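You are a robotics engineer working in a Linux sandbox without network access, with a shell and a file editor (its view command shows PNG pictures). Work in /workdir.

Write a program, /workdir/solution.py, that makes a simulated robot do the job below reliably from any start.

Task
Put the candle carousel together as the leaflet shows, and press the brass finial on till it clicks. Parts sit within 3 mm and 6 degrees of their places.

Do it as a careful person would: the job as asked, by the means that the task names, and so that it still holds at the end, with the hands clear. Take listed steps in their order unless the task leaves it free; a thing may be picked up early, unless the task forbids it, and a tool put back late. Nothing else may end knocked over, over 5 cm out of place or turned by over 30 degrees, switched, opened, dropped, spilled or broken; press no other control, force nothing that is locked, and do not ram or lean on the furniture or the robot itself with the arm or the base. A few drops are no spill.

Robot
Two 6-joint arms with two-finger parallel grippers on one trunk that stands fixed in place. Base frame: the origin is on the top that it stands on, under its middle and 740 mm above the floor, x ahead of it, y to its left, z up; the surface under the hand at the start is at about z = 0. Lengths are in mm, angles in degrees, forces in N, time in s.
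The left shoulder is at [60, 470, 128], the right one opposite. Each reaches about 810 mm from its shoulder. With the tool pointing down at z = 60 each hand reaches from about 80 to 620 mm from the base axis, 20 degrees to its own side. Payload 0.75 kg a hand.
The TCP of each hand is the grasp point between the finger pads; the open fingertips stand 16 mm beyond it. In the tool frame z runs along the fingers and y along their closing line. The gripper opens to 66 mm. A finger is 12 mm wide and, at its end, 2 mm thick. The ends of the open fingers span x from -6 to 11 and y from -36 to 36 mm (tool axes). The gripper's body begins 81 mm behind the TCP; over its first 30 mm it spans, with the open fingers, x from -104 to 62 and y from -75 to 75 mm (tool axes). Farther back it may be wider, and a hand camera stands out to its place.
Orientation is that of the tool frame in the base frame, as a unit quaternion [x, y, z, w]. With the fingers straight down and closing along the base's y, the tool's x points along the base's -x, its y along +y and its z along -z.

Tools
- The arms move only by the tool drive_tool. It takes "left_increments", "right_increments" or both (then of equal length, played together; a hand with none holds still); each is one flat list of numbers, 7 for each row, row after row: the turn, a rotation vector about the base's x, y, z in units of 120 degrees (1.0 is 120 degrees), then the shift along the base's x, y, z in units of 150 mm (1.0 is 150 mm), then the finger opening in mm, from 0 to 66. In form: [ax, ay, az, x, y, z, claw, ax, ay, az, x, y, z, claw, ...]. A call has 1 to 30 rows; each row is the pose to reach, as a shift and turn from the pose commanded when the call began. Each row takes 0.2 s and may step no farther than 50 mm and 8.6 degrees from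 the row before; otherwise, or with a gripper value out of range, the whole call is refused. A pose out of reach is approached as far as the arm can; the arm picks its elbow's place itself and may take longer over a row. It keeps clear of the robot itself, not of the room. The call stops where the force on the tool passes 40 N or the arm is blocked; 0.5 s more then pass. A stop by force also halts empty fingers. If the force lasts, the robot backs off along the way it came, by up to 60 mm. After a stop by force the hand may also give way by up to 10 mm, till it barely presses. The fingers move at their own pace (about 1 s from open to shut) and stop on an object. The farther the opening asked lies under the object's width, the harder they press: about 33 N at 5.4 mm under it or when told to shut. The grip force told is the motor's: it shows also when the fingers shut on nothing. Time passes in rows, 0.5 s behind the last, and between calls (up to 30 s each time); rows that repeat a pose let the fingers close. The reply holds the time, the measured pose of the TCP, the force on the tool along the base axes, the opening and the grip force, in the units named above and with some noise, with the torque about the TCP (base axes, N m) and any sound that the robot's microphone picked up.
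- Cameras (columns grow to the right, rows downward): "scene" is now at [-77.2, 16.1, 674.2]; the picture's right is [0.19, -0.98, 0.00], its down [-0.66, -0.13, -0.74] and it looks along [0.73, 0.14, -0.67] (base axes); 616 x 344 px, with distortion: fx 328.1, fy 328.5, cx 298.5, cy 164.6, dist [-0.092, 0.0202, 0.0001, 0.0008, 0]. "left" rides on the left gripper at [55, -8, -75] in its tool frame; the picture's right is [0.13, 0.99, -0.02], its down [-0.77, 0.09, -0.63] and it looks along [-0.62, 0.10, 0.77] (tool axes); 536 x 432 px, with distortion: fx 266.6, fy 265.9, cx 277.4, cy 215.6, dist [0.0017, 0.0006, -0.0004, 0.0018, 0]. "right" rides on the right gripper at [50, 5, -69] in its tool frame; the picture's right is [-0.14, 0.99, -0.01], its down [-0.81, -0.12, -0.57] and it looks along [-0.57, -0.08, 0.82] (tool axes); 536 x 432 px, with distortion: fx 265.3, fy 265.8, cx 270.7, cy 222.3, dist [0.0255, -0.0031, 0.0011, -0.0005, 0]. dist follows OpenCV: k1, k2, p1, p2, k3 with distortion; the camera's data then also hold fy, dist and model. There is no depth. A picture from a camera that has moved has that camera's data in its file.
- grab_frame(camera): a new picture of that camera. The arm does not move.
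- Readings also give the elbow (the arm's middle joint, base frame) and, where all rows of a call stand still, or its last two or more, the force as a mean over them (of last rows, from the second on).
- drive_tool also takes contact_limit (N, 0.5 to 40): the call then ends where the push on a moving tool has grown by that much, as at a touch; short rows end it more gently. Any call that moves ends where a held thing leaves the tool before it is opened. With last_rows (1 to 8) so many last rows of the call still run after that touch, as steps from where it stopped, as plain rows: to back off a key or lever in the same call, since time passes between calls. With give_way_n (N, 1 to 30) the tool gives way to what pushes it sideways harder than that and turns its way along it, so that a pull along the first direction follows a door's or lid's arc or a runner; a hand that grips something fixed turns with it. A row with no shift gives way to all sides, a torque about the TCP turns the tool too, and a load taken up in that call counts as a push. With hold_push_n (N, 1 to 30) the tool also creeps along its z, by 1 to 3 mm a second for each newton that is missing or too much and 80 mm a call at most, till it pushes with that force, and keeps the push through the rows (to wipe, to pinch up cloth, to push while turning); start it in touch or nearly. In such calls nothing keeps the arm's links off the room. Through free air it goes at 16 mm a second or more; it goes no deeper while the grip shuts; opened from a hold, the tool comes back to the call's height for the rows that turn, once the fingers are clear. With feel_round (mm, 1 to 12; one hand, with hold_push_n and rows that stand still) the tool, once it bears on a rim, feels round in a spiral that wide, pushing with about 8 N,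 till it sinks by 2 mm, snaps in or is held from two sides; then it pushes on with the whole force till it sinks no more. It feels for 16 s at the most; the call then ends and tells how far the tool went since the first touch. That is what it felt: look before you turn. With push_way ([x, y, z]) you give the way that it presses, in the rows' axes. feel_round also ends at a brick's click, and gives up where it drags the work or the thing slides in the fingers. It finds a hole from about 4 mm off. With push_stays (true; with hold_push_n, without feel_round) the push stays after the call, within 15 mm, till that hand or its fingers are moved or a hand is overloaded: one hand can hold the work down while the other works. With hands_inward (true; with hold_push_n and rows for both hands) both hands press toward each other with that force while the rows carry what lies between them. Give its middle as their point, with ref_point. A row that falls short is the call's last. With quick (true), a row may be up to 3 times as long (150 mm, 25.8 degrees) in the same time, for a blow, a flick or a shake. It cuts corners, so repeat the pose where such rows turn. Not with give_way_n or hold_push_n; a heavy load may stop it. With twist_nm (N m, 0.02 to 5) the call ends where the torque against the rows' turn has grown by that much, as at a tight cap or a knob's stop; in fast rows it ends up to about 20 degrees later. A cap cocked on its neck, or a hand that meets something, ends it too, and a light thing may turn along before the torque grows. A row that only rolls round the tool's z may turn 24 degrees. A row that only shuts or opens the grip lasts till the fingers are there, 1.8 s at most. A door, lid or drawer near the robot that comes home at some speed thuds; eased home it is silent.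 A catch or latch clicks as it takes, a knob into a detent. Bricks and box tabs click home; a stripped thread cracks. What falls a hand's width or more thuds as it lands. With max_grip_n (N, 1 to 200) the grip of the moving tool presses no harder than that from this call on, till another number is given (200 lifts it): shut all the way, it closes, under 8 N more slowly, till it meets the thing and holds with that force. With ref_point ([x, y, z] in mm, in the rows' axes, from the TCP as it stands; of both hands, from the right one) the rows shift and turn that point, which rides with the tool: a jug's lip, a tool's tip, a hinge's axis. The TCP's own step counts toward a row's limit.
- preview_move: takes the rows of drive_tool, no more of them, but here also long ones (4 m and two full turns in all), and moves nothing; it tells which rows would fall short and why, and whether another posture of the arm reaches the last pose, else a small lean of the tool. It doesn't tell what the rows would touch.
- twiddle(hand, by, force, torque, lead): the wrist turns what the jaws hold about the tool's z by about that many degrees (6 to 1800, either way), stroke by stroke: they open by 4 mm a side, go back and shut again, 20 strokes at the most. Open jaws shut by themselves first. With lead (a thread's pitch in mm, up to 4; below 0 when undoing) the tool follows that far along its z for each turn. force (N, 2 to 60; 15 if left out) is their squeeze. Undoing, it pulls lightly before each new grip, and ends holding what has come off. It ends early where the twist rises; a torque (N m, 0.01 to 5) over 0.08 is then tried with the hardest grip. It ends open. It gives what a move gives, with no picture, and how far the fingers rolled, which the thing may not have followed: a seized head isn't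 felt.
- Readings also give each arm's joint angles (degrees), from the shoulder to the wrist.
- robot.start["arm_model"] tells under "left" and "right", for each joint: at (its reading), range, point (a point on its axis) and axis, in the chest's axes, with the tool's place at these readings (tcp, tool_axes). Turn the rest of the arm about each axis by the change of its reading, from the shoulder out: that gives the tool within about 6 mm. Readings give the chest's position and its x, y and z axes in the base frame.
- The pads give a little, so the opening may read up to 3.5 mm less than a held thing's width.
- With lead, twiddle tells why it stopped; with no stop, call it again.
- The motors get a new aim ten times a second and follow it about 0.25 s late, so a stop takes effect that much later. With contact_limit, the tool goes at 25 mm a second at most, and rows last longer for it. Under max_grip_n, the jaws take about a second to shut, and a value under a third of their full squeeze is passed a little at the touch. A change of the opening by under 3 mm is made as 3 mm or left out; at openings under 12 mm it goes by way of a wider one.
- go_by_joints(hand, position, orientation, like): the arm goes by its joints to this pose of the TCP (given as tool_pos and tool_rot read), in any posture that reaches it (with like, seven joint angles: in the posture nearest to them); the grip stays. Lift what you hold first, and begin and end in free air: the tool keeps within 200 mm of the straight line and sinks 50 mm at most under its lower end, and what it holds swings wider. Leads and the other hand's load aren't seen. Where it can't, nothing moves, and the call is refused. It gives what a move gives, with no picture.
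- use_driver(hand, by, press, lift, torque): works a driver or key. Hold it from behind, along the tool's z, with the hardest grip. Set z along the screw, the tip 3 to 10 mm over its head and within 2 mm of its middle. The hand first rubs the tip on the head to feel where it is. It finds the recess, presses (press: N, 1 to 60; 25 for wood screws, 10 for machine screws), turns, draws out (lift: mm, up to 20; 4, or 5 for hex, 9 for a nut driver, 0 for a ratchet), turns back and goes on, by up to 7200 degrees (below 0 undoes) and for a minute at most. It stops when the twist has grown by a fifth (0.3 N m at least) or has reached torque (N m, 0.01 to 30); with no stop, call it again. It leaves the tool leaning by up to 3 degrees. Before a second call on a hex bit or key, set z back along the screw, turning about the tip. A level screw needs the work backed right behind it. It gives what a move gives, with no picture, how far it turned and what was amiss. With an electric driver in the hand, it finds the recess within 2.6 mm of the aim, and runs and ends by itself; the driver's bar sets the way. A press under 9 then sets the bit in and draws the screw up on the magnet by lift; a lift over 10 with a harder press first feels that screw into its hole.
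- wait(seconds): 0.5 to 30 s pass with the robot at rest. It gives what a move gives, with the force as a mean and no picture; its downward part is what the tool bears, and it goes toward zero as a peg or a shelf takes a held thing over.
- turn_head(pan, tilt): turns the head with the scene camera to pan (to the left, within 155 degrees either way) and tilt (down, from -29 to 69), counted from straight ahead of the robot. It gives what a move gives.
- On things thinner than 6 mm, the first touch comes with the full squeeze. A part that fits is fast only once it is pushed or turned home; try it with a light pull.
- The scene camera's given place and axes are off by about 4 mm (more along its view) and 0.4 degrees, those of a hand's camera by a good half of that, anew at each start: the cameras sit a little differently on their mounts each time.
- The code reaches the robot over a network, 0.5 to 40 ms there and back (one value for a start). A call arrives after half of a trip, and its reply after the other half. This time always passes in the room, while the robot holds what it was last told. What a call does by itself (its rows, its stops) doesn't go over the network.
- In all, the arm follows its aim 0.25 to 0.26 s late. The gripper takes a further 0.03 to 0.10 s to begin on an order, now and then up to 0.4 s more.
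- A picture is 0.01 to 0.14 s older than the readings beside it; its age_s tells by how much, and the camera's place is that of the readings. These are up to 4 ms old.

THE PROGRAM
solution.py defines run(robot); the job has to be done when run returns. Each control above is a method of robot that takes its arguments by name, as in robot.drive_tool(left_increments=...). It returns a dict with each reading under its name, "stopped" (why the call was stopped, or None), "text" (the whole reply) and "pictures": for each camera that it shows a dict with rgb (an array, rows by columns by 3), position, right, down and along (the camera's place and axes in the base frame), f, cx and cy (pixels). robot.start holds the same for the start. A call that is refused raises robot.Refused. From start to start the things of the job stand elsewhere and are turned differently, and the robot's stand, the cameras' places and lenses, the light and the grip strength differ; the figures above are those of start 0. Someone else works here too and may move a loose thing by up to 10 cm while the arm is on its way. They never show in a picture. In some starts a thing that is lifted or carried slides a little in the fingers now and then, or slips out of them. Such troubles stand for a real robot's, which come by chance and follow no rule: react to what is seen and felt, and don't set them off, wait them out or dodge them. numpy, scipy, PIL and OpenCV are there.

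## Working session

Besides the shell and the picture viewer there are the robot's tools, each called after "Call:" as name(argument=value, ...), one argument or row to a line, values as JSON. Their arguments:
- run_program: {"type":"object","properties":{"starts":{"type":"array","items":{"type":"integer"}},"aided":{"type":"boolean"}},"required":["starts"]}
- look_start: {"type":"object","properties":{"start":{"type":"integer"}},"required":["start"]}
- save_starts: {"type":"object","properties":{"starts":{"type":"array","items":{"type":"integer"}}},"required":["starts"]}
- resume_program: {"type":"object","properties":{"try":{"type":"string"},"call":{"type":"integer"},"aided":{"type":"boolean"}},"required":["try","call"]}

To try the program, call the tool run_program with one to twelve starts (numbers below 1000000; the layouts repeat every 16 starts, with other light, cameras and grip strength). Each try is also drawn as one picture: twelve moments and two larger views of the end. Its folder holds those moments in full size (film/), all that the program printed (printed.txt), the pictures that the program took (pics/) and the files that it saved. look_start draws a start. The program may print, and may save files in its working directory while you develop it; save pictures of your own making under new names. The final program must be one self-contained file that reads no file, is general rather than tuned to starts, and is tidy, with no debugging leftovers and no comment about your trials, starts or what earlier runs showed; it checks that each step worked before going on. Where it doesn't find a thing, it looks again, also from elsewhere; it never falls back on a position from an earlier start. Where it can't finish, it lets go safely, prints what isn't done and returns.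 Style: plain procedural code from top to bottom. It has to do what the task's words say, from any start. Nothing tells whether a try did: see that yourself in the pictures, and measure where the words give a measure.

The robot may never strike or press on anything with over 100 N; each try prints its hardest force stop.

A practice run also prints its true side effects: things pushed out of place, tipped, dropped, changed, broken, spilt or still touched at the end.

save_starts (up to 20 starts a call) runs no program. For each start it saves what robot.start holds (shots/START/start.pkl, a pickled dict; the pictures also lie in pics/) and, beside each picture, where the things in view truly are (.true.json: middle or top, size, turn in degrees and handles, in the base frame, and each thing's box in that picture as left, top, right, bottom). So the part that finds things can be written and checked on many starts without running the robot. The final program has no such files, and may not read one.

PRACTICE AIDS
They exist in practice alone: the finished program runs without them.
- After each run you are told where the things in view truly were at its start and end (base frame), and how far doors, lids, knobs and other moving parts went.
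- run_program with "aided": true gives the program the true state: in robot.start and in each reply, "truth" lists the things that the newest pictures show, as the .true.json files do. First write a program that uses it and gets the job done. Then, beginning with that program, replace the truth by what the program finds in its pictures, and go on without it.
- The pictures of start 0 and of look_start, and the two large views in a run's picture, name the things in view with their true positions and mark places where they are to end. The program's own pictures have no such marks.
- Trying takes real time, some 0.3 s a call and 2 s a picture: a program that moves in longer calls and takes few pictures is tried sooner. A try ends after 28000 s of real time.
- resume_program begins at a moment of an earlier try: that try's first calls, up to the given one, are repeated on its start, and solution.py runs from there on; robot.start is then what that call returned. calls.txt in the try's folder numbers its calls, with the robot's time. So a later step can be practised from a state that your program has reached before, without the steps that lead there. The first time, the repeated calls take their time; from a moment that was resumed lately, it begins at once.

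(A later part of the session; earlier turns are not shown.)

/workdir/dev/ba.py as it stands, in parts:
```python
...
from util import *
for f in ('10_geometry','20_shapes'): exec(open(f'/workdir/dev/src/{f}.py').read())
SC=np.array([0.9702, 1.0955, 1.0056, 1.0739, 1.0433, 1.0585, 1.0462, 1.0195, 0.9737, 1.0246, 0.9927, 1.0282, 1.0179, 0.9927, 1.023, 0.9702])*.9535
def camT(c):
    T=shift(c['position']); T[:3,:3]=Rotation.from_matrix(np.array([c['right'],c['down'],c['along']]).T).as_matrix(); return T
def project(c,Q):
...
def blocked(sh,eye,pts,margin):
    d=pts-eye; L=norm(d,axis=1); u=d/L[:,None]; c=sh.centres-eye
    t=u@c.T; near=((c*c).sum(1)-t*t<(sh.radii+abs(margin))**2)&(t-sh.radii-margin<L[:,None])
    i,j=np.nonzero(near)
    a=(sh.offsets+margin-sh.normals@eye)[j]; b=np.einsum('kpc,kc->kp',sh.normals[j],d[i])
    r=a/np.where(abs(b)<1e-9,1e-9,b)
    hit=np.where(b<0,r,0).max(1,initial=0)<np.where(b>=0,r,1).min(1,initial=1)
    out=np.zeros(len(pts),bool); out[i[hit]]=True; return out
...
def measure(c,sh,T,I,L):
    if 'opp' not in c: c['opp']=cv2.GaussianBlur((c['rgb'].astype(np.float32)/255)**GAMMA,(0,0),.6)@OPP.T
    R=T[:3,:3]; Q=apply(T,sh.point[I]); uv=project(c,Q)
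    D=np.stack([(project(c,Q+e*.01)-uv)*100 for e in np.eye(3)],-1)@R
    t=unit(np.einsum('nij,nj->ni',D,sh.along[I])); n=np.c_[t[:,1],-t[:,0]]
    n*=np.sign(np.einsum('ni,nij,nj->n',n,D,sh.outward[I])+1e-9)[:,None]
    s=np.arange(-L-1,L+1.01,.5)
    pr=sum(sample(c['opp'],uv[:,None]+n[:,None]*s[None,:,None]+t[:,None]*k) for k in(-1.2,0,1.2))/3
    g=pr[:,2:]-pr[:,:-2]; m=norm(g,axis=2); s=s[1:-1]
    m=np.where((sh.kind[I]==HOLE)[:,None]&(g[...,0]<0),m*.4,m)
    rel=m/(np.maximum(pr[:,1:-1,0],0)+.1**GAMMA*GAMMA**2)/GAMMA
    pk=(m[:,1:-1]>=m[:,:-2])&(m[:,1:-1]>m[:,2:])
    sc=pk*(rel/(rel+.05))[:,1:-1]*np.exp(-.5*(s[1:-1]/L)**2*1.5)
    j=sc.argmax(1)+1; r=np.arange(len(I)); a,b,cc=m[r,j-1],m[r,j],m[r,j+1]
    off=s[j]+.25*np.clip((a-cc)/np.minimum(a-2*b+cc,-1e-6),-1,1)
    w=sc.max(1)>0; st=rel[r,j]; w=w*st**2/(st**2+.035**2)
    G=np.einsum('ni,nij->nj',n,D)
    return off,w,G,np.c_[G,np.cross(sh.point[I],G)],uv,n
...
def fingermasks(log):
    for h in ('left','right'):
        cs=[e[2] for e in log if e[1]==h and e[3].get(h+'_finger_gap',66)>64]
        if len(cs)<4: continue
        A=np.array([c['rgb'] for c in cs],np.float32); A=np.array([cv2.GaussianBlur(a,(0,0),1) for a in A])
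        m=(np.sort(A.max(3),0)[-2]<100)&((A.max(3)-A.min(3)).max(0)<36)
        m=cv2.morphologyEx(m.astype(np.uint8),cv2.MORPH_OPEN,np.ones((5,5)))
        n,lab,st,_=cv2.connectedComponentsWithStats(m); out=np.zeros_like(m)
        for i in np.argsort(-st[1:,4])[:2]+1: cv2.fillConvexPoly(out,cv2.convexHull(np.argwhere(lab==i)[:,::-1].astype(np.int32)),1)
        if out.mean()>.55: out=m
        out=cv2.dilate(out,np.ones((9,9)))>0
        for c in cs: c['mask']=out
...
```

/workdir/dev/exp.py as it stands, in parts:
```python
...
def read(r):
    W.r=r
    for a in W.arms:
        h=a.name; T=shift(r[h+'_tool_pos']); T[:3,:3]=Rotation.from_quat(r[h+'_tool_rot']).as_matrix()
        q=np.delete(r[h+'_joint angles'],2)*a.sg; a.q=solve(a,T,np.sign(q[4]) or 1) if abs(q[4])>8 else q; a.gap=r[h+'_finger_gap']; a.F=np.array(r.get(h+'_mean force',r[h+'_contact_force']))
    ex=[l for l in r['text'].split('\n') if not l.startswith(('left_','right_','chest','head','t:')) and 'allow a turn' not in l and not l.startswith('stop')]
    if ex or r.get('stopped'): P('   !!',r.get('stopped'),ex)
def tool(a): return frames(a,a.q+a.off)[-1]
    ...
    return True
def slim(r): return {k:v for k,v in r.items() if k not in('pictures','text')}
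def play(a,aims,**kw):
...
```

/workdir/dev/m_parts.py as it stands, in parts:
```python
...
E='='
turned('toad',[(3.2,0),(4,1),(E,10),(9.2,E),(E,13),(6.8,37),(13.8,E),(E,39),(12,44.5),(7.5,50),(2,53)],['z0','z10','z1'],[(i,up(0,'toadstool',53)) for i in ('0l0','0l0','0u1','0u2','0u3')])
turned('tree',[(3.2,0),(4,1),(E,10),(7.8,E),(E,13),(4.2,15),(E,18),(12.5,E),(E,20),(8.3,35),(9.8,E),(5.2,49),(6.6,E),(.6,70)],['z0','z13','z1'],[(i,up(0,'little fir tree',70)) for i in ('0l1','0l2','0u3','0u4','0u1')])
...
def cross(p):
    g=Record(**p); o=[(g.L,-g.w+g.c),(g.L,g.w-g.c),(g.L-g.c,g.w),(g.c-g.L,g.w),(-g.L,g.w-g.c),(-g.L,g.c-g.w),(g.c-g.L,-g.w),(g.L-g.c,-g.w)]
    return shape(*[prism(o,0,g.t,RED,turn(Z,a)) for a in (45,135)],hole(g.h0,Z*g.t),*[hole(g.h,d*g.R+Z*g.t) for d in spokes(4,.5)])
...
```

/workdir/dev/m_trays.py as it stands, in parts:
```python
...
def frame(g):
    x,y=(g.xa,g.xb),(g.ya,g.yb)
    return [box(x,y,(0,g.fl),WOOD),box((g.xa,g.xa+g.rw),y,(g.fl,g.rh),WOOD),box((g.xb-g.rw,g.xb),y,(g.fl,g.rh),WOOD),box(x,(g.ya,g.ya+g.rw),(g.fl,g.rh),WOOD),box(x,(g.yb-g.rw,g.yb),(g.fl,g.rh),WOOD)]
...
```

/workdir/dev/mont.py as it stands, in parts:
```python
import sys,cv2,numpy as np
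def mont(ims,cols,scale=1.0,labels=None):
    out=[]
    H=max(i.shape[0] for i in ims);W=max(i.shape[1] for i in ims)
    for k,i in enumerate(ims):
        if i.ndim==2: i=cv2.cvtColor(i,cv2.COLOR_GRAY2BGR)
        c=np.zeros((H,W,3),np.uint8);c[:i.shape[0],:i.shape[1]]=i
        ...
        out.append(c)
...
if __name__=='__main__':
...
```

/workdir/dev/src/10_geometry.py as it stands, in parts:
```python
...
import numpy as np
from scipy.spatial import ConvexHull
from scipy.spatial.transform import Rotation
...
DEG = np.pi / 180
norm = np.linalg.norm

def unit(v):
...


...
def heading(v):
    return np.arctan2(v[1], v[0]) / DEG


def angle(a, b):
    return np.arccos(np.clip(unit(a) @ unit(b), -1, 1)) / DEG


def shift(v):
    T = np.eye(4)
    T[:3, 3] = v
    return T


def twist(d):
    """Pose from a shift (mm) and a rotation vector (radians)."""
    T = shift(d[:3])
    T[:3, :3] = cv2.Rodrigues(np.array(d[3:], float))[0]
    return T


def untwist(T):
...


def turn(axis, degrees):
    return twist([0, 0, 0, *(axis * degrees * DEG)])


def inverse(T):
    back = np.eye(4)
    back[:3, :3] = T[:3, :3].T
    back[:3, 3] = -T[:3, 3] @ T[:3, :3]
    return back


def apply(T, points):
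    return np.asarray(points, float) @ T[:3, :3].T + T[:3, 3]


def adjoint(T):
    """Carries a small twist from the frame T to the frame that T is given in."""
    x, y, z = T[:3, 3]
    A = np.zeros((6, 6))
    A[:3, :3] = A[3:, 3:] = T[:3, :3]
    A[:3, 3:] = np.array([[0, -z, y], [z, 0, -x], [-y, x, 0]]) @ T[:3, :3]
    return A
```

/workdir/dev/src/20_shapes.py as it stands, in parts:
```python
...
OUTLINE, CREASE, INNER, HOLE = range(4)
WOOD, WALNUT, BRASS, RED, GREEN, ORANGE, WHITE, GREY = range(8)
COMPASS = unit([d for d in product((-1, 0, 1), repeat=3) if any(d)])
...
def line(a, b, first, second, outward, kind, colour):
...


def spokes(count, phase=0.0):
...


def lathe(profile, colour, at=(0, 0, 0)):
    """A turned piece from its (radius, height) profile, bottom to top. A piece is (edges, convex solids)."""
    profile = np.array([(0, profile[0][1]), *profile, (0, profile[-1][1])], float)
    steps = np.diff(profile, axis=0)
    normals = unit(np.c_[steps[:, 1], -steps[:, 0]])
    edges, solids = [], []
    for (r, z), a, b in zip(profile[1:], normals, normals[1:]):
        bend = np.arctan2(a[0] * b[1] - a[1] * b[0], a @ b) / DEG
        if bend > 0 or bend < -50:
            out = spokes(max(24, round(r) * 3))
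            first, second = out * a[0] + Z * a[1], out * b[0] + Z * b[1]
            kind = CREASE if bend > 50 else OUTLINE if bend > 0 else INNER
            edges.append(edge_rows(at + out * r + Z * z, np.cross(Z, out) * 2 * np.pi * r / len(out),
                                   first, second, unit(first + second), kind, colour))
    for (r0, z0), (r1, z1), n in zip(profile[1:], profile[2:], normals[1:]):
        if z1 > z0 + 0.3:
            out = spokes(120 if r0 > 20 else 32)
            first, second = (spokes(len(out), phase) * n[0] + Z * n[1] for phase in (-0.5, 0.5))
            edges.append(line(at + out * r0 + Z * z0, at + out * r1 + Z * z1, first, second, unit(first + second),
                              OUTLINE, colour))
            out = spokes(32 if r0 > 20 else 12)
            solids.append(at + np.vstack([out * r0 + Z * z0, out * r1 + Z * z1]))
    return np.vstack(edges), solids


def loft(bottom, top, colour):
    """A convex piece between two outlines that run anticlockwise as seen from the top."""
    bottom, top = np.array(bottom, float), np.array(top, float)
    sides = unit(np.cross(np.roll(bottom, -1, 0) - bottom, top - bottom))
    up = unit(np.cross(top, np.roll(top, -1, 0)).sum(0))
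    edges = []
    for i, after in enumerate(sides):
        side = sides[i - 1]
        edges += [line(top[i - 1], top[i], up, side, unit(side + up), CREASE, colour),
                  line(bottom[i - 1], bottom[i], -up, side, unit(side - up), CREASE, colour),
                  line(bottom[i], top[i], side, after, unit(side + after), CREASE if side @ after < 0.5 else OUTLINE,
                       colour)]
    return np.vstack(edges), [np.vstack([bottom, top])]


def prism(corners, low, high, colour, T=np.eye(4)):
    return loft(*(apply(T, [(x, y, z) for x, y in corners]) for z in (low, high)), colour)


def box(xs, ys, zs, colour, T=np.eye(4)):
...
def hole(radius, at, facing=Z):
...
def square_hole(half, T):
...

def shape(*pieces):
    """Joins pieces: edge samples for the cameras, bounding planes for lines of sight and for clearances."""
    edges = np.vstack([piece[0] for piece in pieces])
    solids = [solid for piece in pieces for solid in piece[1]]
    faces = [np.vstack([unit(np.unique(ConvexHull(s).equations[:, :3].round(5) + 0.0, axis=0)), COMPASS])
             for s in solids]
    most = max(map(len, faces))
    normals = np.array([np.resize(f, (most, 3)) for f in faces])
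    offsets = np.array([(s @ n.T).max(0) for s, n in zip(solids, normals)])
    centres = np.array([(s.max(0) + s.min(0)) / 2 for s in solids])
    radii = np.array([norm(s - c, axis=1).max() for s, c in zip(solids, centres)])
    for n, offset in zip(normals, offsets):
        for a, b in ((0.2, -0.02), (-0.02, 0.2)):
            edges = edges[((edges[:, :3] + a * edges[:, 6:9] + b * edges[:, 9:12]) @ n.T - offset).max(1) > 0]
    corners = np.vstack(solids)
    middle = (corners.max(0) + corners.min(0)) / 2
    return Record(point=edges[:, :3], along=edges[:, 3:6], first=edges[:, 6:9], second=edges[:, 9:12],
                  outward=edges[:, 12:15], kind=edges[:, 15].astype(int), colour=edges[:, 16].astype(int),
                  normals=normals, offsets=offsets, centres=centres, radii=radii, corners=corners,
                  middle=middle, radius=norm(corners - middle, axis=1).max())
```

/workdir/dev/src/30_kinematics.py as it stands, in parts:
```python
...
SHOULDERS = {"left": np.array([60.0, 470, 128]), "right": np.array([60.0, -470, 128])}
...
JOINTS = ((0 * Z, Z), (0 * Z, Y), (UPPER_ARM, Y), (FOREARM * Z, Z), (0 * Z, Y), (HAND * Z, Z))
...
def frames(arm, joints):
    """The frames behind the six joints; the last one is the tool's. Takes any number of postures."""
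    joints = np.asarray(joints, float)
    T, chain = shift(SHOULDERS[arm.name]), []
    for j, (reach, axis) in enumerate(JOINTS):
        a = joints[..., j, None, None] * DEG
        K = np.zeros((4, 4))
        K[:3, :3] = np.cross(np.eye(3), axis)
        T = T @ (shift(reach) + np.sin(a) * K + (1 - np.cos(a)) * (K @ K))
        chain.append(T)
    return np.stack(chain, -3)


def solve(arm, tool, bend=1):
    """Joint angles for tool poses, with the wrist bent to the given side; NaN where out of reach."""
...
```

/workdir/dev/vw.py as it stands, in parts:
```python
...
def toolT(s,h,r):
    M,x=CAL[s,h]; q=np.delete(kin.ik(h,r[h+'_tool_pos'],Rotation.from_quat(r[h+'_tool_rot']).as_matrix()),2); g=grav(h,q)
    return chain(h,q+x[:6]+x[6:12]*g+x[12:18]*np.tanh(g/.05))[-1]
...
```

View /workdir/tmp/a.png

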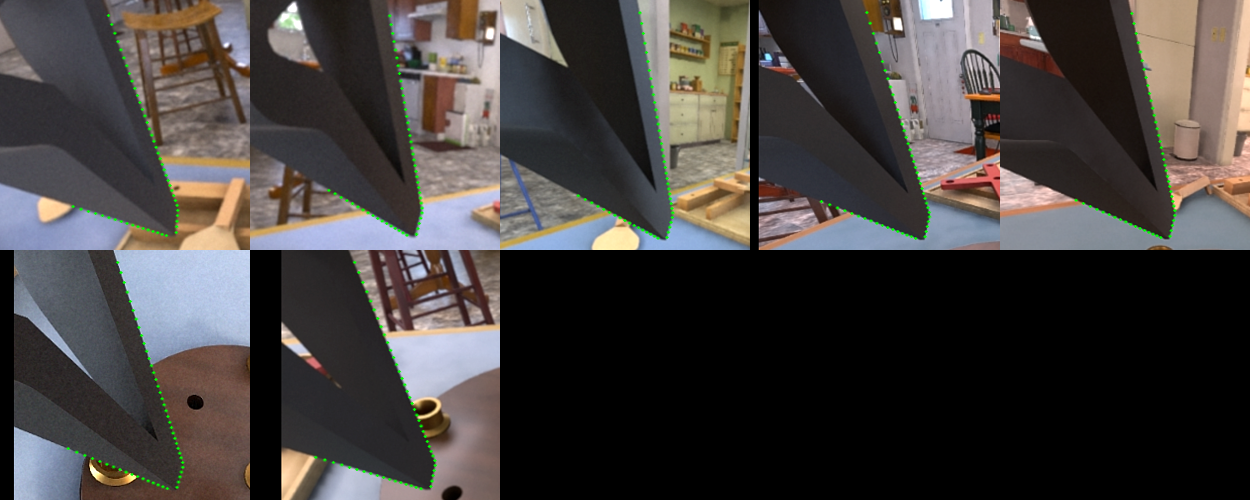

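```bash
cd /workdir && mkdir -p dev/old && cp dev/src/*.py dev/old/ && sed -i "s#dev/src/{f}.py#dev/old/{f}.py#" dev/ba.py && python - <<'E'
import re
p='dev/src/10_geometry.py'; s=open(p).read()
s=s.replace("from scipy.spatial import ConvexHull","from scipy.spatial import ConvexHull, cKDTree")
s=s.replace('''def twist(d):
    """Pose from a shift (mm) and a rotation vector (radians)."""
    T = shift(d[:3])
    T[:3, :3] = cv2.Rodrigues(np.array(d[3:], float))[0]
    return T
''','''def twist(d):
    """Poses from shifts (mm) and rotation vectors (radians)."""
    d = np.array(d, float)
    T = shift(d[..., :3])
    T[..., :3, :3] = Rotation.from_rotvec(d[..., 3:].reshape(-1, 3)).as_matrix().reshape(*d.shape[:-1], 3, 3)
    return T
''')
s=s.replace('''def shift(v):
    T = np.eye(4)
    T[:3, 3] = v
    return T
''','''def shift(v):
    T = np.zeros((*np.shape(v)[:-1], 4, 4)) + np.eye(4)
    T[..., :3, 3] = v
    return T
''')
s=s.replace('''    return twist([0, 0, 0, *(axis * degrees * DEG)])
''','''    x, y, z = axis
    K = np.array([[0, -z, y, 0], [z, 0, -x, 0], [-y, x, 0, 0], [0, 0, 0, 0]])
    a = np.asarray(degrees, float)[..., None, None] * DEG
    return np.eye(4) + np.sin(a) * K + (1 - np.cos(a)) * (K @ K)
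''')
s=s.replace('''def inverse(T):
    back = np.eye(4)
    back[:3, :3] = T[:3, :3].T
    back[:3, 3] = -T[:3, 3] @ T[:3, :3]
    return back


def apply(T, points):
    return np.asarray(points, float) @ T[:3, :3].T + T[:3, 3]
''','''def apply(T, points):
    """One point, or rows of points, carried by one pose or by many."""
    if np.ndim(points) == 1:
        return T[..., :3, :3] @ points + T[..., :3, 3]
    return points @ T[..., :3, :3].swapaxes(-1, -2) + T[..., None, :3, 3]


def some(rows, count):
    """So many of the rows, evenly picked."""
    return rows[np.linspace(0, len(rows) - 1, count).round().astype(int)]
''')
s=s.replace("norm = np.linalg.norm","norm, inverse = np.linalg.norm, np.linalg.inv")
s=s.replace("np.arctan2(v[1], v[0])","np.arctan2(v[..., 1], v[..., 0])")
s=s.replace("np.clip(unit(a) @ unit(b), -1, 1)","np.clip((unit(a) * unit(b)).sum(-1), -1, 1)")
open(p,'w').write(s)
p='dev/src/20_shapes.py'; s=open(p).read()
s=s.replace("solids.append(at + np.vstack([out * r0 + Z * z0, out * r1 + Z * z1]))","solids.append((at + np.vstack([out * r0 + Z * z0, out * r1 + Z * z1]), colour))")
s=s.replace("[np.vstack([bottom, top])]","[(np.vstack([bottom, top]), colour)]")
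s=s.replace("apply(T, [(x, y, z) for x, y in corners])","apply(T, np.array([(x, y, z) for x, y in corners]))")
s=s[:s.index("def shape(")]+'''def surface(corners, normals, offsets, pitch):
    """Points all over a convex solid."""
    ticks = [np.linspace(a, b, int((b - a) / pitch) + 2) for a, b in zip(corners.min(0), corners.max(0))]
    points = np.stack(np.meshgrid(*ticks), -1).reshape(-1, 3)
    points = points[abs((points @ normals.T - offsets).max(1)) < pitch / 2]
    for _ in range(3):
        beyond = points @ normals.T - offsets
        points = points - normals[beyond.argmax(1)] * beyond.max(1)[:, None]
    return points


def shape(*pieces, pitch=3.0):
    """Joins pieces: edge samples for the cameras, bounding planes for lines of sight, a skin for clearances."""
    edges = np.vstack([piece[0] for piece in pieces])
    solids, colours = zip(*(solid for piece in pieces for solid in piece[1]))
    faces = [np.vstack([unit(np.unique(ConvexHull(s).equations[:, :3].round(5) + 0.0, axis=0)), COMPASS])
             for s in solids]
    normals = np.array([np.resize(f, (max(map(len, faces)), 3)) for f in faces])
    offsets = np.array([(s @ n.T).max(0) for s, n in zip(solids, normals)])
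    centres = np.array([(s.max(0) + s.min(0)) / 2 for s in solids])
    radii = np.array([norm(s - c, axis=1).max() for s, c in zip(solids, centres)])
    for n, offset in zip(normals, offsets):
        for a, b in ((0.2, -0.02), (-0.02, 0.2)):
            edges = edges[((edges[:, :3] + a * edges[:, 6:9] + b * edges[:, 9:12]) @ n.T - offset).max(1) > 0]
    skins = [surface(*solid, pitch) for solid in zip(solids, normals, offsets)]
    skin, paint = np.vstack(skins), np.repeat(colours, [len(s) for s in skins])
    apart = np.unique((skin * 1.3 / pitch).round(), axis=0, return_index=True)[1]
    middle = skin[apart].mean(0)
    return Record(point=edges[:, :3], along=edges[:, 3:6], first=edges[:, 6:9], second=edges[:, 9:12],
                  outward=edges[:, 12:15], kind=edges[:, 15].astype(int), colour=edges[:, 16].astype(int),
                  normals=normals, offsets=offsets, centres=centres, radii=radii, corners=np.vstack(solids),
                  skin=skin[apart], paint=paint[apart], middle=middle, radius=norm(skin - middle, axis=1).max(),
                  aspects=None)


'''
open(p,'w').write(s)
p='dev/src/30_kinematics.py'; s=open(p).read()
s=s.replace('''        a = joints[..., j, None, None] * DEG
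        K = np.zeros((4, 4))
        K[:3, :3] = np.cross(np.eye(3), axis)
        T = T @ (shift(reach) + np.sin(a) * K + (1 - np.cos(a)) * (K @ K))
''','''        T = T @ shift(reach) @ turn(axis, joints[..., j])
''')
s+='''# ---------------------------------------------------------------- the arms' bulk, as balls (x, y, z, radius)

def balls(radius, xs, ys, zs):
    """Balls whose middles fill the given spans."""
    ticks = [np.linspace(a, b, int(np.ceil((b - a) / radius)) + 1) for a, b in (xs, ys, zs)]
    return np.array([(*middle, radius) for middle in product(*ticks)])


def finger_balls():
    """One finger, with its pad's tip at y = 0."""
    layers = []
    for z in (14.3, 12, 9, 5.5, 1, -4, -10, -17, -25, -35, -46, -62):
        low, high, inner, outer = (np.interp(-z, (-15.6, 15, 30, 46, 60), side) for side in (
            (-2, -13.5, -19.5, -26, -21), (9.5, 17, 22, 32, 24), (0, 3.1, 4.6, 6, 6), (2, 17, 24, 28, 28)))
        r = (outer - inner) / 2
        layers.append(balls(r * 1.1, (low + r, high - r), (inner + r * 1.1,) * 2, (z, z)))
    return np.vstack(layers)


FINGER = finger_balls()
GRIPPER = np.vstack([balls(13, (-9, 12), (-66, 66), (-89, -89)), balls(9, (28, 36), (0, 0), (-87, -87)),
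                     balls(20, (-45, -2), (0, 0), (-117, -117)), balls(25, (-94, -72), (-4, 4), (-122, -116)),
                     balls(36, (0, 0), (0, 0), (-170, -150))])
LINKS = ((1, balls(45, (10, 10), (0, 0), (60, 290))), (2, balls(42, (0, 0), (0, 0), (0, 300))))


def hand_balls(arm, gap):
    """The gripper with its fingers and its camera, in the tool's frame."""
    finger = FINGER + [0, gap / 2, 0, 0]
    return np.vstack([finger, finger * [1, -1, 1, 1], GRIPPER, [*apply(arm.camera.pose, -14 * Z), 13]])


def carried(T, bulk):
    middles = apply(T, bulk[..., :3])
    return np.concatenate([middles, np.broadcast_to(bulk[..., 3:], (*middles.shape[:-1], 1))], -1)


def arm_balls(arm, joints, hand):
    """The whole arm in the room, for any number of postures, with the given balls at its tool."""
    chain = frames(arm, joints)
    return np.concatenate([carried(chain[..., j, :, :], bulk) for j, bulk in ((5, hand), *LINKS)], -2)


'''
open(p,'w').write(s)
E
cat > dev/src/25_parts.py <<'E'
# ---------------------------------------------------------------- the things of the job, at their nominal size

def base_shape():
    cup = [(12.9, 24), (12.9, 26.2), (9.5, 28.2), (9.5, 37.1), (10.5, 39.2)]
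    return shape(lathe([(102, 0), (105, 3), (105, 11), (101.9, 11.4), (101.9, 24)], WALNUT),
                 lathe([(11.9, 24), (11.9, 26.2)], BRASS), lathe([(4, 26.2), (4, 40), (2.7, 44.1)], GREY),
                 *(lathe(cup, BRASS, at) for at in spokes(4) * 86.1),
                 *(hole(8.27, at + Z * 39.2) for at in spokes(4) * 86.1),
                 *(hole(5.38, at + Z * 24) for at in spokes(4, 0.5) * 66.55))


def spindle_shape():
    return shape(lathe([(47, 0), (47, 11.6)], WHITE), lathe([(10.8, 11.6), (10.8, 21.7), (4.8, 29.7)], WOOD),
                 lathe([(4.8, 29.7), (4.8, 124), (3.35, 124), (3.35, 150.5), (1.5, 152)], BRASS),
                 hole(4.3, X * 30.5 + Z * 11.6), hole(4.3, Z * 11.6 - X * 30.5), hole(4.2, 0 * Z, -Z))


def toadstool_shape():
    return shape(lathe([(3.45, 0), (4.05, 1), (4.05, 9.4), (9.2, 9.4), (9.2, 15), (7.3, 37)], WHITE),
                 lathe([(13.9, 37), (13.9, 40.2), (12.6, 43.7), (8.9, 49.2), (1.3, 53)], ORANGE))


def tree_shape():
    return shape(lathe([(3.3, 0), (4, 1), (4, 9.5), (8, 9.5), (8, 12.6), (4.1, 13.8), (4.1, 19.5)], WOOD),
                 lathe([(13, 19.5), (13, 22.4), (8.2, 35.6), (10.5, 35.6), (5.2, 49.7), (7.5, 49.7), (0.7, 70)], GREEN))


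def pillar_shape():
    half = [(3.7, 0), (5, 1.8), (5, 12), (8.95, 12), (8.95, 20.1), (7, 23), (8.45, 27.7), (6.6, 35.7)]
    return shape(lathe([*half, (8.7, 64.5), *((r, 129 - z) for r, z in half[::-1])], WOOD))


def candle_shape():
    return shape(lathe([(6, 0), (7.05, 1.2), (7.05, 63.1), (3.1, 70.5)], RED))


def cross_shape():
    end = [(75.7, -11), (79, -7.7), (79, 7.7), (75.7, 11)]
    return shape(*(prism(end + [(-x, -y) for x, y in end], 0, 7.7, RED, turn(Z, a)) for a in (0, 90)),
                 *(hole(radius, at + Z * z, facing) for z, facing in ((0, -Z), (7.7, Z))
                   for radius, at in zip((6.2, 5.8, 5.8, 5.8, 5.8), (0 * Z, *spokes(4) * 66.55))))


def hub_shape():
    return shape(lathe([(26.5, 0), (26.5, 15.7)], RED), hole(3.7, Z * 15.7), hole(3.7, 0 * Z, -Z),
                 *(square_hole(3.37, turn(Z, a) @ shift([17.7, 0, 15.7])) for a in range(0, 360, 60)))


def vane_shape():
    side = [(52.5, 7.7), (73.9, 23.1), (82, 24.2), (94, 23), (99.7, 15.5)]
    return shape(box((-4.3, 53.9), (-5.72, 5.72), (0, 11.55), WOOD), box((-2.84, 2.84), (-2.84, 2.84), (-14.1, 0), WOOD),
                 prism([(x, -y) for x, y in side] + side[::-1], -1.16, 1.16, WOOD, shift(Z * 5.6) @ turn(X, 29.2)))


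def finial_shape():
    return shape(lathe([(9.3, 0), (9.3, 8.3), (5.9, 15.2), (9.3, 19.4), (10.7, 25.6), (9.35, 31.2), (5.3, 35.2),
                        (1, 37.2)], BRASS), hole(4, 0 * Z, -Z))


def tray_shape(xs, ys, *fittings):
    rims = [box(span, ys, (8, 13), WOOD) for span in ((xs[0], xs[0] + 4.5), (xs[1] - 4.5, xs[1]))]
    rims += [box(xs, span, (8, 13), WOOD) for span in ((ys[0], ys[0] + 4.5), (ys[1] - 4.5, ys[1]))]
    return shape(box(xs, ys, (0, 8), WOOD), *rims, *fittings, pitch=4)


def pillar_tray_shape():
    return tray_shape((-34.4, 270.4), (-37.3, 217.5), box((-12, 12), (-27, 207), (8, 21), WOOD),
                      box((53, 77), (-27, 207), (8, 20), WOOD),
                      *(box((131, 258), (y - 4, y + 4), (8, 18), WOOD) for y in (122.5, 184)))


def vane_tray_shape():
    return tray_shape((-128.7, 170.5), (-87.5, 172),
                      *(box((x + a, x + b), (-82.3, 82.3), (8, 26), WOOD)
                        for x in (0, 145) for a, b in ((-10, 10), (-51.3, -43.6))),
                      *(box((x - 12, x + 12), (122, 146), (8, 19), WOOD) for x in (-94, -28.6)),
                      *(hole(4.6, np.array([x, 134, 19])) for x in (-94, -28.6)))


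def leaflet_shape():
    return shape(box((-189, 0), (-211, 211), (0, 2), WHITE), box((-3, 0), (-211, 211), (2, 300), WHITE, turn(Y, -30)),
                 *(prism([(-182, 2), (-4, 2), (-126, 211)], -1, 1, WHITE, shift(Y * y) @ turn(X, 90))
                   for y in (-125, 125)), pitch=10)


def fingers_shape():
    """The outline of the wide open fingers, as the hand's own camera sees it."""
    pieces, facing = [], unit([0.6, 0, -0.8])
    for side in (1, -1):
        a, b, c, d, e = corners = np.array([(-21.49, 38.58, -40), (-1.26, 32.87, 15.61), (8.61, 32.87, 15.61),
                                            (8.61, 35.1, 15.61), (14.66, 48.78, -15)]) * [1, side, 1]
        edges = [line(*ends, facing, facing, outward, CREASE, GREY)
                 for ends, outward in (((a, b), -Y * side), ((b, c), -Y * side), ((d, e), X))]
        pieces.append((np.vstack(edges), [((corners + corners.mean(0)) / 2, GREY)]))
    return shape(*pieces)


SHAPES = {"base": base_shape, "pillar tray": pillar_tray_shape, "vane tray": vane_tray_shape, "leaflet": leaflet_shape,
          "spindle": spindle_shape, "toadstool": toadstool_shape, "tree": tree_shape, "pillar": pillar_shape,
          "candle": candle_shape, "cross": cross_shape, "hub": hub_shape, "vane": vane_shape, "finial": finial_shape,
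          "fingers": fingers_shape}
FIXED_SIZE = ("leaflet", "fingers")


E
cat > dev/src/40_estimate.py <<'E'
# ---------------------------------------------------------------- where everything is
# One Kalman filter holds the kit's size and six errors for each thing: the parts, the table, the arms' joints,
# the cameras and the places from which the last pictures were taken. A thing's pose is given in its parent's frame.

SLOTS, KEPT_VIEWS = 52, 16


def new_thing(world, name, parent=None, pose=np.eye(4), mm=0.0, degrees=0.0):
    first = 1 + 6 * len(world.things)
    thing = Record(name=name, slot=slice(first, first + 6), shape=world.shapes.get(name), known=False)
    world.things.append(thing)
    put(world, thing, parent, pose, mm, degrees)
    return thing


def errors(mm, degrees):
    return np.r_[np.ones(3) * mm, np.ones(3) * degrees * DEG]


def put(world, thing, parent, pose, mm=0.0, degrees=0.0):
    """Forgets what was known of a thing's pose and starts anew."""
    thing.parent, thing.pose = parent, pose
    world.spread[thing.slot] = world.spread[:, thing.slot] = 0
    world.spread[thing.slot, thing.slot] = np.diag(errors(mm, degrees) ** 2)


def place_of(thing):
    return thing.pose if thing.parent is None else place_of(thing.parent) @ thing.pose


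def middle_of(thing):
    return apply(place_of(thing), thing.shape.middle)


def posture(arm):
    return arm.reading + arm.offsets


def leverage(world, thing):
    """How each error in the filter moves a thing in the room."""
    J = np.zeros((6, len(world.spread)))
    while thing is not None:
        if thing.name in SHOULDERS:
            chain = frames(thing, posture(thing))
            axes = np.array([T[:3, :3] @ axis for T, (_, axis) in zip(chain, JOINTS)])
            J[:, thing.slot] = np.c_[np.cross(chain[:, :3, 3], axes), axes].T
        else:
            J[:, thing.slot] = adjoint(place_of(thing))
        thing = thing.parent
    return J


def attach(world, thing, parent):
    """Lets a thing ride with another parent from where it is."""
    T = place_of(thing)
    F = adjoint(inverse(T)) @ (leverage(world, thing) - leverage(world, parent))
    world.spread[thing.slot] = F @ world.spread
    world.spread[:, thing.slot] = world.spread @ F.T
    thing.parent, thing.pose = parent, T if parent is None else inverse(place_of(parent)) @ T


def loosen(world, thing, mm, degrees, pivot=None):
    """Allows that a thing has shifted and turned (room's axes), about its middle or the given point."""
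    A = adjoint(inverse(place_of(thing)) @ shift(middle_of(thing) if pivot is None else pivot))
    world.spread[thing.slot, thing.slot] += A * errors(mm, degrees) ** 2 @ A.T


def correct(world, change):
    """Takes the estimated errors out of the size and the poses."""
    world.size *= 1 + change[0]
    for name, form in world.shapes.items():
        if name not in FIXED_SIZE:
            for field in ("point", "offsets", "centres", "radii", "corners", "skin", "middle", "radius"):
                setattr(form, field, getattr(form, field) * (1 + change[0]))
    for thing, step in zip(world.things, twist(change[1:].reshape(-1, 6))):
        if thing.name in SHOULDERS:
            thing.offsets = thing.offsets + change[thing.slot] / DEG
            thing.pose = frames(thing, posture(thing))[-1]
        else:
            thing.pose = thing.pose @ step


def tool_reading(reply, name):
    return twist([*reply[name + "_tool_pos"], *Rotation.from_quat(reply[name + "_tool_rot"]).as_rotvec()])


def camera_reading(picture):
    axes = np.array([picture["right"], picture["down"], picture["along"]]).T
    return twist([*picture["position"], *Rotation.from_matrix(axes).as_rotvec()])


def take_readings(world, reply):
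    """Follows the arms. A hand's small error of its own fades and comes anew as the arm travels."""
    world.reply = reply
    for arm in world.arms:
        joints = np.delete(reply[arm.name + "_joint angles"], 2) * arm.signs
        finer = solve(arm, tool_reading(reply, arm.name), 1 if joints[4] > 0 else -1)
        if abs(finer - joints).max() < 1:
            joints = finer
        kept, slot = np.exp(-norm(joints - arm.reading) / 60), arm.hand.slot
        arm.reading, arm.gap = joints, reply[arm.name + "_finger_gap"]
        arm.pose = frames(arm, posture(arm))[-1]
        arm.hand.pose = twist(untwist(arm.hand.pose) * kept)
        world.spread[slot] *= kept
        world.spread[:, slot] *= kept
        world.spread[slot, slot] += np.diag(errors(0.8, 0.25) ** 2) * (1 - kept ** 2)


def new_world(robot):
    world = Record(robot=robot, shapes={name: make() for name, make in SHAPES.items()}, size=1.0, things=[], arms=[],
                   spread=np.zeros((1 + 6 * SLOTS,) * 2), views=[], random=np.random.default_rng(0))
    world.spread[0, 0] = 0.045 ** 2
    world.table = new_thing(world, "table", None, shift(X * 450), (0, 0, 8), (0.05, 0.05, 0))
    world.head = new_thing(world, "head", None, shift(robot.start["pictures"]["scene"]["position"]), 4, 0.4)
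    for name, signs in (("left", (-1, 1, 1, -1, 1, -1)), ("right", (1,) * 6)):
        arm = new_thing(world, name, new_thing(world, "foot", mm=1), mm=np.array([1, 0.8, 0.8]) * DEG, degrees=2.2)
        arm.signs, arm.reading, arm.offsets, arm.load = np.array(signs), np.zeros(6), np.zeros(6), None
        arm.hand = new_thing(world, "hand", arm)
        mount = inverse(tool_reading(robot.start, name)) @ camera_reading(robot.start["pictures"][name])
        arm.camera = new_thing(world, "camera", arm.hand, mount, 2.5, 0.3)
        arm.fingers = new_thing(world, "fingers", arm.hand)
        world.arms.append(arm)
    names = ["base", "pillar tray", "vane tray", "leaflet", "spindle", "cross", "hub", "toadstool", "tree", "finial"]
    world.bodies = [new_thing(world, name, world.table) for name in names + ["candle"] * 4 + ["pillar"] * 4 + ["vane"] * 6]
    take_readings(world, robot.start)
    return world


def named(world, name):
    return [body for body in world.bodies if body.name == name]


E
cat > dev/src/50_seeing.py <<'E'
# ---------------------------------------------------------------- fitting shapes to the edges in pictures

OPPONENT = np.array([[1 / 3, 1 / 3, 1 / 3], [0.8, -0.8, 0], [0.45, 0.45, -0.9]], np.float32)


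def blur(image, sigma):
    return cv2.GaussianBlur(image, (0, 0), sigma)


def read_at(image, pixels, how=cv2.INTER_LINEAR):
    return cv2.remap(image, pixels.astype(np.float32), None, how)


def new_view(world, picture, arm):
    """Keeps a picture, with the place it was taken from as a thing in the filter."""
    view = world.views.pop(0) if len(world.views) == KEPT_VIEWS else new_thing(world, "view")
    world.views.append(view)
    if arm is None:
        put(world, view, world.head, shift(-world.robot.start["pictures"]["scene"]["position"]) @ camera_reading(picture), 1, 0.1)
    else:
        put(world, view, arm.camera, np.eye(4), 0.1, 0.03)
    attach(world, view, world.table)
    view.picture, view.arm = picture, arm
    view.robot = np.vstack([carried(a.parent.pose, arm_balls(a, posture(a), carried(a.hand.pose, hand_balls(a, a.gap))))
                            for a in world.arms])
    view.robot = carried(inverse(place_of(view)), view.robot)
    rgb = np.asarray(picture["rgb"], np.float32) / 255
    view.light = blur(rgb ** 2.2, 0.6) @ OPPONENT.T
    tone = blur(rgb, 0.8) @ OPPONENT.T
    dx, dy = (cv2.Sobel(tone, -1, *way, scale=1 / 8) / (tone[..., :1] + 0.1) for way in ((1, 0), (0, 1)))
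    xx, yy, xy = ((a * b).sum(2) for a, b in ((dx, dx), (dy, dy), (dx, dy)))
    view.grain = {0: np.dstack([xx - yy, 2 * xy]) / (xx + yy + 0.025 ** 2)[..., None]}
    return view


def grain(view, sigma):
    """How clearly an edge passes near each pixel, with its normal as a doubled angle."""
    if sigma not in view.grain:
        view.grain[sigma] = blur(view.grain[0], sigma) * np.float32(np.hypot(1, sigma / 2))
    return view.grain[sigma]


def doubled(tangents):
    x, y = np.moveaxis(unit(tangents), -1, 0)
    return np.stack([y * y - x * x, -2 * x * y], -1)


def project(view, points):
    """Pixels of points that are given in the camera's frame."""
    lens, depth = view.picture, np.maximum(points[..., 2], 1e-3)
    k1, k2, p1, p2 = map(float, lens["dist"][:4])
    x, y = np.clip(points[..., 0] / depth, -1.8, 1.8), np.clip(points[..., 1] / depth, -1.4, 1.4)
    r = x * x + y * y
    gain = 1 + r * (k1 + k2 * r) + 2 * (p1 * y + p2 * x)
    return np.stack([lens["f"] * (x * gain + p2 * r) + lens["cx"], lens["fy"] * (y * gain + p1 * r) + lens["cy"]], -1)


def in_picture(view, pixels):
    return ((pixels > 5) & (pixels < np.array(view.light.shape[1::-1]) - 6)).all(-1)


def hidden(form, eye, points, margin=0.0):
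    """Which of the points a shape hides from the eye; all in the shape's frame."""
    rays, centres = points - eye, form.centres - eye
    along, reach = unit(rays) @ centres.T, form.radii + abs(margin)
    i, j = np.nonzero(((centres ** 2).sum(1) - along ** 2 < reach ** 2) & (along - reach < norm(rays, axis=1)[:, None]))
    closing = np.einsum("kpc,kc->kp", form.normals[j], rays[i])
    share = (form.offsets + margin - form.normals @ eye)[j] / np.where(abs(closing) < 1e-9, 1e-9, closing)
    through = np.where(closing < 0, share, 0).max(1, initial=0) < np.where(closing >= 0, share, 1).min(1, initial=1)
    return np.bincount(i[through], minlength=len(points)) > 0


def behind_balls(bulk, points):
    """Which of the points lie behind the balls, as seen from the origin."""
    along = np.clip(unit(points) @ bulk[:, :3].T, 15, norm(points, axis=1)[:, None])
    return (norm(along[..., None] * unit(points)[:, None] - bulk[:, :3], axis=2) < bulk[:, 3] + 0.7).any(1)


def behind_things(world, eye, points, but=()):
    """Which of the points in the room are hidden by known things."""
    lost = np.zeros(len(points), bool)
    for body in world.bodies:
        if body.known and not any(body is other for other in but):
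            back = inverse(place_of(body))
            lost |= hidden(body.shape, apply(back, eye), apply(back, points), 0.7)
    return lost


def outline(form, eye):
    """The edge samples that face the eye or form the silhouette, and which samples do the latter."""
    sight = unit(eye - form.point)
    a, b = (sight * form.first).sum(1), (sight * form.second).sum(1)
    rim = ((a > 0) != (b > 0)) & (form.kind <= CREASE)
    return np.nonzero(rim | ((np.minimum(a, b) > 0.1) & (form.kind > OUTLINE)))[0], rim


def showing(world, view, thing):
    """The thing's edge samples that should show in a view, about three pixels apart."""
    form, T, camera = thing.shape, place_of(thing), place_of(view)
    M = inverse(camera) @ T
    eye = inverse(M)[:3, 3]
    picks = outline(form, eye)[0]
    pixels = project(view, apply(M, form.point[picks]))
    lengths = norm(project(view, apply(M, form.point[picks] + form.along[picks])) - pixels, axis=1)
    steps = np.minimum(lengths / 3, 1) * in_picture(view, pixels)
    picks = picks[np.diff(np.floor(np.cumsum(steps * min(1, 400 / (steps.sum() + 1))) + 1e-6), prepend=0) > 0]
    points = form.point[picks] + 0.15 * (form.first[picks] + form.second[picks])
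    if thing.name == "fingers":
        return picks
    return picks[~(hidden(form, eye, points) | behind_balls(view.robot, apply(M, points))
                   | behind_things(world, camera[:3, 3], apply(T, points), [thing]))]


def imaged(view, form, M, picks):
    """Pixels and tangents of edge samples, and how the pixels follow a shift, a turn and growth of the shape."""
    points = form.point[picks]
    pixels = project(view, apply(M, points))
    D = np.stack([project(view, apply(M, points + way * 0.01)) - pixels for way in np.eye(3)], -1) * 100
    J = np.concatenate([D, np.cross(points[:, None], D), D @ points[..., None]], 2)
    return pixels, (D @ form.along[picks, :, None])[..., 0], J


def match_edges(view, form, M, picks, reach):
    """For each sample: how far off the picture's edge lies, how clear it is, and what moves the sample toward it."""
    pixels, tangents, J = imaged(view, form, M, picks)
    along = unit(tangents)
    across = along[:, ::-1] * [1, -1]
    across *= np.sign(np.einsum("ni,nij,nj->n", across, J[..., :3], form.outward[picks]) + 1e-9)[:, None]
    ticks = np.arange(-reach - 1, reach + 1.01, 0.5)
    spots = pixels[:, None] + across[:, None] * ticks[:, None]
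    profile = sum(read_at(view.light, spots + along[:, None] * k, cv2.INTER_CUBIC) for k in (-1.2, 0, 1.2))
    slope = profile[:, 2:] - profile[:, :-2]
    step = norm(slope, axis=2) * np.where((form.kind[picks, None] == HOLE) & (slope[..., 0] < 0), 0.4, 1)
    clarity = np.maximum(0, (read_at(grain(view, 0), spots[:, 2:-2]) * doubled(along)[:, None]).sum(2))
    clarity *= (step[:, 1:-1] >= step[:, :-2]) & (step[:, 1:-1] > step[:, 2:])
    best, rows = (clarity * np.exp(-0.75 * (ticks[2:-2] / reach) ** 2)).argmax(1), np.arange(len(picks))
    a, b, c = (step[rows, best + k] for k in range(3))
    off = ticks[best + 2] + 0.25 * np.clip((a - c) / np.minimum(a - 2 * b + c, -1e-6), -1, 1)
    return off, clarity[rows, best], np.c_[np.einsum("ni,nij->nj", across, J), np.ones(len(picks))]


def nudged(M, d):
    return M @ twist(d[:6]) @ np.diag([1 + d[6]] * 3 + [1])


def rough_fit(world, form, sights, root, z):
    """Searches the whole range of doubt for the errors that lay the shape on edges."""
    flows = []
    for sight, rows in zip(sights, root):
        picks = some(sight.picks, min(150, len(sight.picks)))
        pixels, tangents, J = imaged(sight.view, form, nudged(sight.M, rows @ z), picks)
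        flows.append((sight.view, pixels, doubled(tangents), J @ rows[:7]))
    flow = np.vstack([f[3].reshape(-1, len(z)) for f in flows])
    power, ways = np.linalg.eigh(flow.T @ flow * 2 / len(flow))
    swing, ways = np.sqrt(power[power > 0.1]), ways[:, power > 0.1]
    if swing.max(initial=0) < 1.5:
        return z
    tries = np.vstack([0 * swing, world.random.normal(size=(int(min(4000, 150 * swing.max())), len(swing)))])
    for sigma in (s for s in (6, 6, 3, 3, 3, 1.5, 1.5, 1.5) if s <= max(1.5, swing.max() / 2)):
        errs = tries @ ways.T
        score = sum((read_at(grain(view, sigma), pixels + (J @ errs.T).transpose(2, 0, 1)) * normals).sum((1, 2))
                    for view, pixels, normals, J in flows) * 2 / len(flow) - 0.004 * ((z + errs) ** 2).sum(1)
        best = tries[np.argsort(-score)[:20]]
        scatter = world.random.normal(size=(400, len(swing))) * np.minimum(0.5, 0.5 * sigma / swing)
        tries = np.vstack([best, np.repeat(best, 20, 0) + scatter])
    return z + ways @ best[0]


def fit(world, thing, views):
    """Lays a thing's shape on the edges in the views. Tells how well it fits; changes nothing."""
    form, T = thing.shape, place_of(thing)
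    sights = [Record(view=view, picks=showing(world, view, thing), M=inverse(place_of(view)) @ T) for view in views]
    sights = [sight for sight in sights if len(sight.picks) >= 8]
    if not sights:
        return Record(quality=0.0, count=0)
    H = np.zeros((len(sights), 8, len(world.spread)))
    H[:, :6] = [adjoint(inverse(T)) @ (leverage(world, thing) - leverage(world, sight.view)) for sight in sights]
    H[:, 6, 0] = thing.name not in FIXED_SIZE
    H = H.reshape(-1, len(world.spread))
    misfit = [*errors(0.12, 0.12), 0.03 if thing.name == "leaflet" else 0.002, 0.2]
    S = H @ world.spread @ H.T + np.diag(np.tile(misfit, len(sights)) ** 2)
    root = np.linalg.cholesky(S)
    parts = root.reshape(len(sights), 8, -1)
    z = rough_fit(world, form, sights, parts, np.zeros(len(S)))
    for reach in (4, 3, 2, 2):
        found = [match_edges(s.view, form, nudged(s.M, rows @ z), s.picks, reach) for s, rows in zip(sights, parts)]
        J = np.vstack([f[2] @ rows for f, rows in zip(found, parts)])
        wanted, clarity = np.hstack([f[0] for f in found]) + J @ z, np.hstack([f[1] for f in found])
        for _ in range(4):
            weight = 2 * clarity / (1 + ((wanted - J @ z) * 4 / reach) ** 2)
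            firmness = J.T @ (J * weight[:, None]) + np.eye(len(z))
            z = np.linalg.solve(firmness, J.T @ (weight * wanted))
    hits = clarity * (abs(wanted - J @ z) < 0.9)
    return Record(quality=hits.mean(), count=len(hits), errors=z, firmness=firmness,
                  gain=np.linalg.solve(root, H @ world.spread).T)


def adopt(world, fitted):
    """Takes a fit into the filter."""
    world.spread -= fitted.gain @ (np.eye(len(fitted.errors)) - inverse(fitted.firmness)) @ fitted.gain.T
    world.spread = (world.spread + world.spread.T) / 2
    correct(world, fitted.gain @ fitted.errors)


E
cat > dev/lib.py <<'E'
# dev: load the program's sources + helpers
import sys,glob,pickle,json,time,os,copy
os.environ.setdefault('OMP_NUM_THREADS','1'); os.environ.setdefault('OPENBLAS_NUM_THREADS','1')
sys.path.insert(0,'/workdir/dev')
for f in sorted(glob.glob('/workdir/dev/src/*.py')): exec(compile(open(f).read(),f,'exec'))
from mont import mont
np.set_printoptions(precision=2,suppress=True,linewidth=170); cv2.setNumThreads(1)
SC=np.array([0.9702, 1.0955, 1.0056, 1.0739, 1.0433, 1.0585, 1.0462, 1.0195, 0.9737, 1.0246, 0.9927, 1.0282, 1.0179, 0.9927, 1.023, 0.9702])*.9535
def survey_log(s): return pickle.load(open(glob.glob(f'/workdir/runs/00[78]_start{s}/log.pkl')[0],'rb'))
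TN={'carousel base':'base','spindle turntable':'spindle','toadstool':'toadstool','little fir tree':'tree','turned pillar':'pillar','little candle':'candle','top cross':'cross','vane hub':'hub','carousel vane':'vane'}
def truth(s):
    out=[]
    for f in glob.glob(f'/workdir/shots/{s}/pics/*.true.json')+glob.glob(f'/workdir/shots/{s+16}/pics/*.true.json'):
        for t in json.load(open(f))['things']:
            t['name']=TN.get(t['name'],t['name'])
            if not any(o['name']==t['name'] and norm(np.array(o['centre'])-t['centre'])<3 for o in out): out.append(t)
    return out
def draw(world,view,things=None,k=1.0,crop=None,size=300,dots=True):
    im=np.ascontiguousarray(view.picture['rgb'][...,::-1]); H,W=im.shape[:2]; mid=np.array([W/2,H/2]); out=(int(W*k),int(H*k))
    if crop is not None:
        Q=apply(inverse(place_of(view)),np.array(crop[0],float)); mid=project(view,Q); k=size/(2*crop[1]*view.picture['f']/max(Q[2],30)); out=(size,size)
    if view.arm is not None: k=-k
    A=np.array([[k,0,out[0]/2-k*mid[0]],[0,k,out[1]/2-k*mid[1]]]); im=cv2.warpAffine(im,A,out,flags=cv2.INTER_CUBIC)
    im=np.clip(im*(235/max(np.percentile(im,99),60)),0,255).astype(np.uint8)
    for t in (things or [b for b in world.bodies if b.known]) if dots else ():
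        uv=project(view,apply(inverse(place_of(view))@place_of(t),t.shape.point[showing(world,view,t)]))
        for p in uv: cv2.circle(im,tuple(((A@np.r_[p,1])*16).round().astype(int).tolist()),10,(255,0,0) if t.name[-4:] in('tray','flet') else (0,255,0),-1,cv2.LINE_AA,4)
    return im
def out(ims,cols,name='a',**kw): cv2.imwrite(f'/workdir/tmp/{name}.png',mont(ims,cols,**kw))
E
cat > tmp/v.py <<'E'
import sys; sys.path.insert(0,'dev')
from lib import *
ims=[]
for s in range(16):
    d=survey_log(s); t0=time.time(); w=new_world(Record(start=d['start'])); t1=time.time(); tb=[t for t in truth(s) if t['name']=='base'][0]
    base=w.bodies[0]; put(w,base,w.table,inverse(w.table.pose)@shift([*tb['centre'][:2],0])@turn(Z,tb['yaw']),(6,6,.1),(.05,.05,4)); base.known=True; q=[]
    for i in (0,8,9,15,16):
        e=d['log'][i]; take_readings(w,e[3]); arm={'left':w.arms[0],'right':w.arms[1]}.get(e[1]); v=new_view(w,e[2],arm)
        for t in ([arm.fingers] if arm else [])+[base]:
            f=fit(w,t,[v]); q.append(f.quality)
            if f.quality>.35: adopt(w,f)
    print(s,np.array(q),round(w.size/SC[s],4),place_of(base)[:3,3]+Z*22*SC[s]-tb['centre'],round(t1-t0,1),round(time.time()-t1,1))
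E
python tmp/v.py
```

```text
0 [0.59 0.8  0.8  0.72 0.83 0.91 0.74 0.87 0.79] 0.9995 [ 0.67 -1.92 -0.09] 0.5 0.3
1 [0.58 0.8  0.8  0.78 0.84 0.91 0.65 0.9  0.77] 0.9983 [1.75 2.08 2.08] 0.4 0.3
2 [0.54 0.91 0.85 0.74 0.87 0.9  0.78 0.89 0.83] 1.0062 [-0.33 -2.19  0.97] 0.4 0.2
3 [0.59 0.83 0.82 0.85 0.86 0.9  0.73 0.9  0.8 ] 0.9996 [-2.64  0.02  1.64] 0.4 0.3
4 [0.55 0.8  0.86 0.77 0.84 0.87 0.78 0.92 0.83] 0.9998 [-1.69 -2.59  0.35] 0.4 0.3
5 [0.57 0.94 0.83 0.79 0.87 0.86 0.3  0.87 0.13] 1.0033 [-0.96 -0.04  2.41] 0.4 0.3
6 [0.56 0.88 0.85 0.83 0.88 0.92 0.79 0.9  0.85] 1.0 [ 1.13 -1.42  1.16] 0.4 0.3
7 [0.55 0.83 0.84 0.76 0.87 0.86 0.72 0.86 0.8 ] 1.0047 [ 1.95 -1.95  2.01] 0.4 0.2
8 [0.57 0.84 0.82 0.78 0.84 0.89 0.72 0.84 0.76] 1.0031 [ 0.28 -1.87  0.99] 0.4 0.2
9 [0.58 0.91 0.81 0.87 0.87 0.91 0.77 0.92 0.82] 1.0127 [-0.07  4.78  0.67] 0.4 0.2
10 [0.57 0.87 0.79 0.71 0.85 0.91 0.76 0.87 0.83] 1.0015 [-5.44  1.15  3.23] 0.4 0.2
11 [0.56 0.84 0.86 0.84 0.86 0.94 0.79 0.87 0.83] 1.0049 [-2.54 -0.62  1.52] 0.4 0.2
12 [0.57 0.92 0.83 0.84 0.84 0.89 0.78 0.92 0.81] 1.0068 [-0.49 -0.32 -0.91] 0.4 0.2
13 [0.56 0.93 0.78 0.82 0.83 0.91 0.79 0.89 0.83] 1.0067 [0.29 2.23 0.1 ] 0.4 0.2
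14 [0.55 0.92 0.82 0.83 0.83 0.92 0.78 0.89 0.82] 0.9974 [-5.79  3.13  2.67] 0.4 0.2
15 [0.56 0.85 0.83 0.74 0.88 0.91 0.77 0.9  0.79] 1.0037 [ 0.59 -0.33  0.74] 0.4 0.2
```

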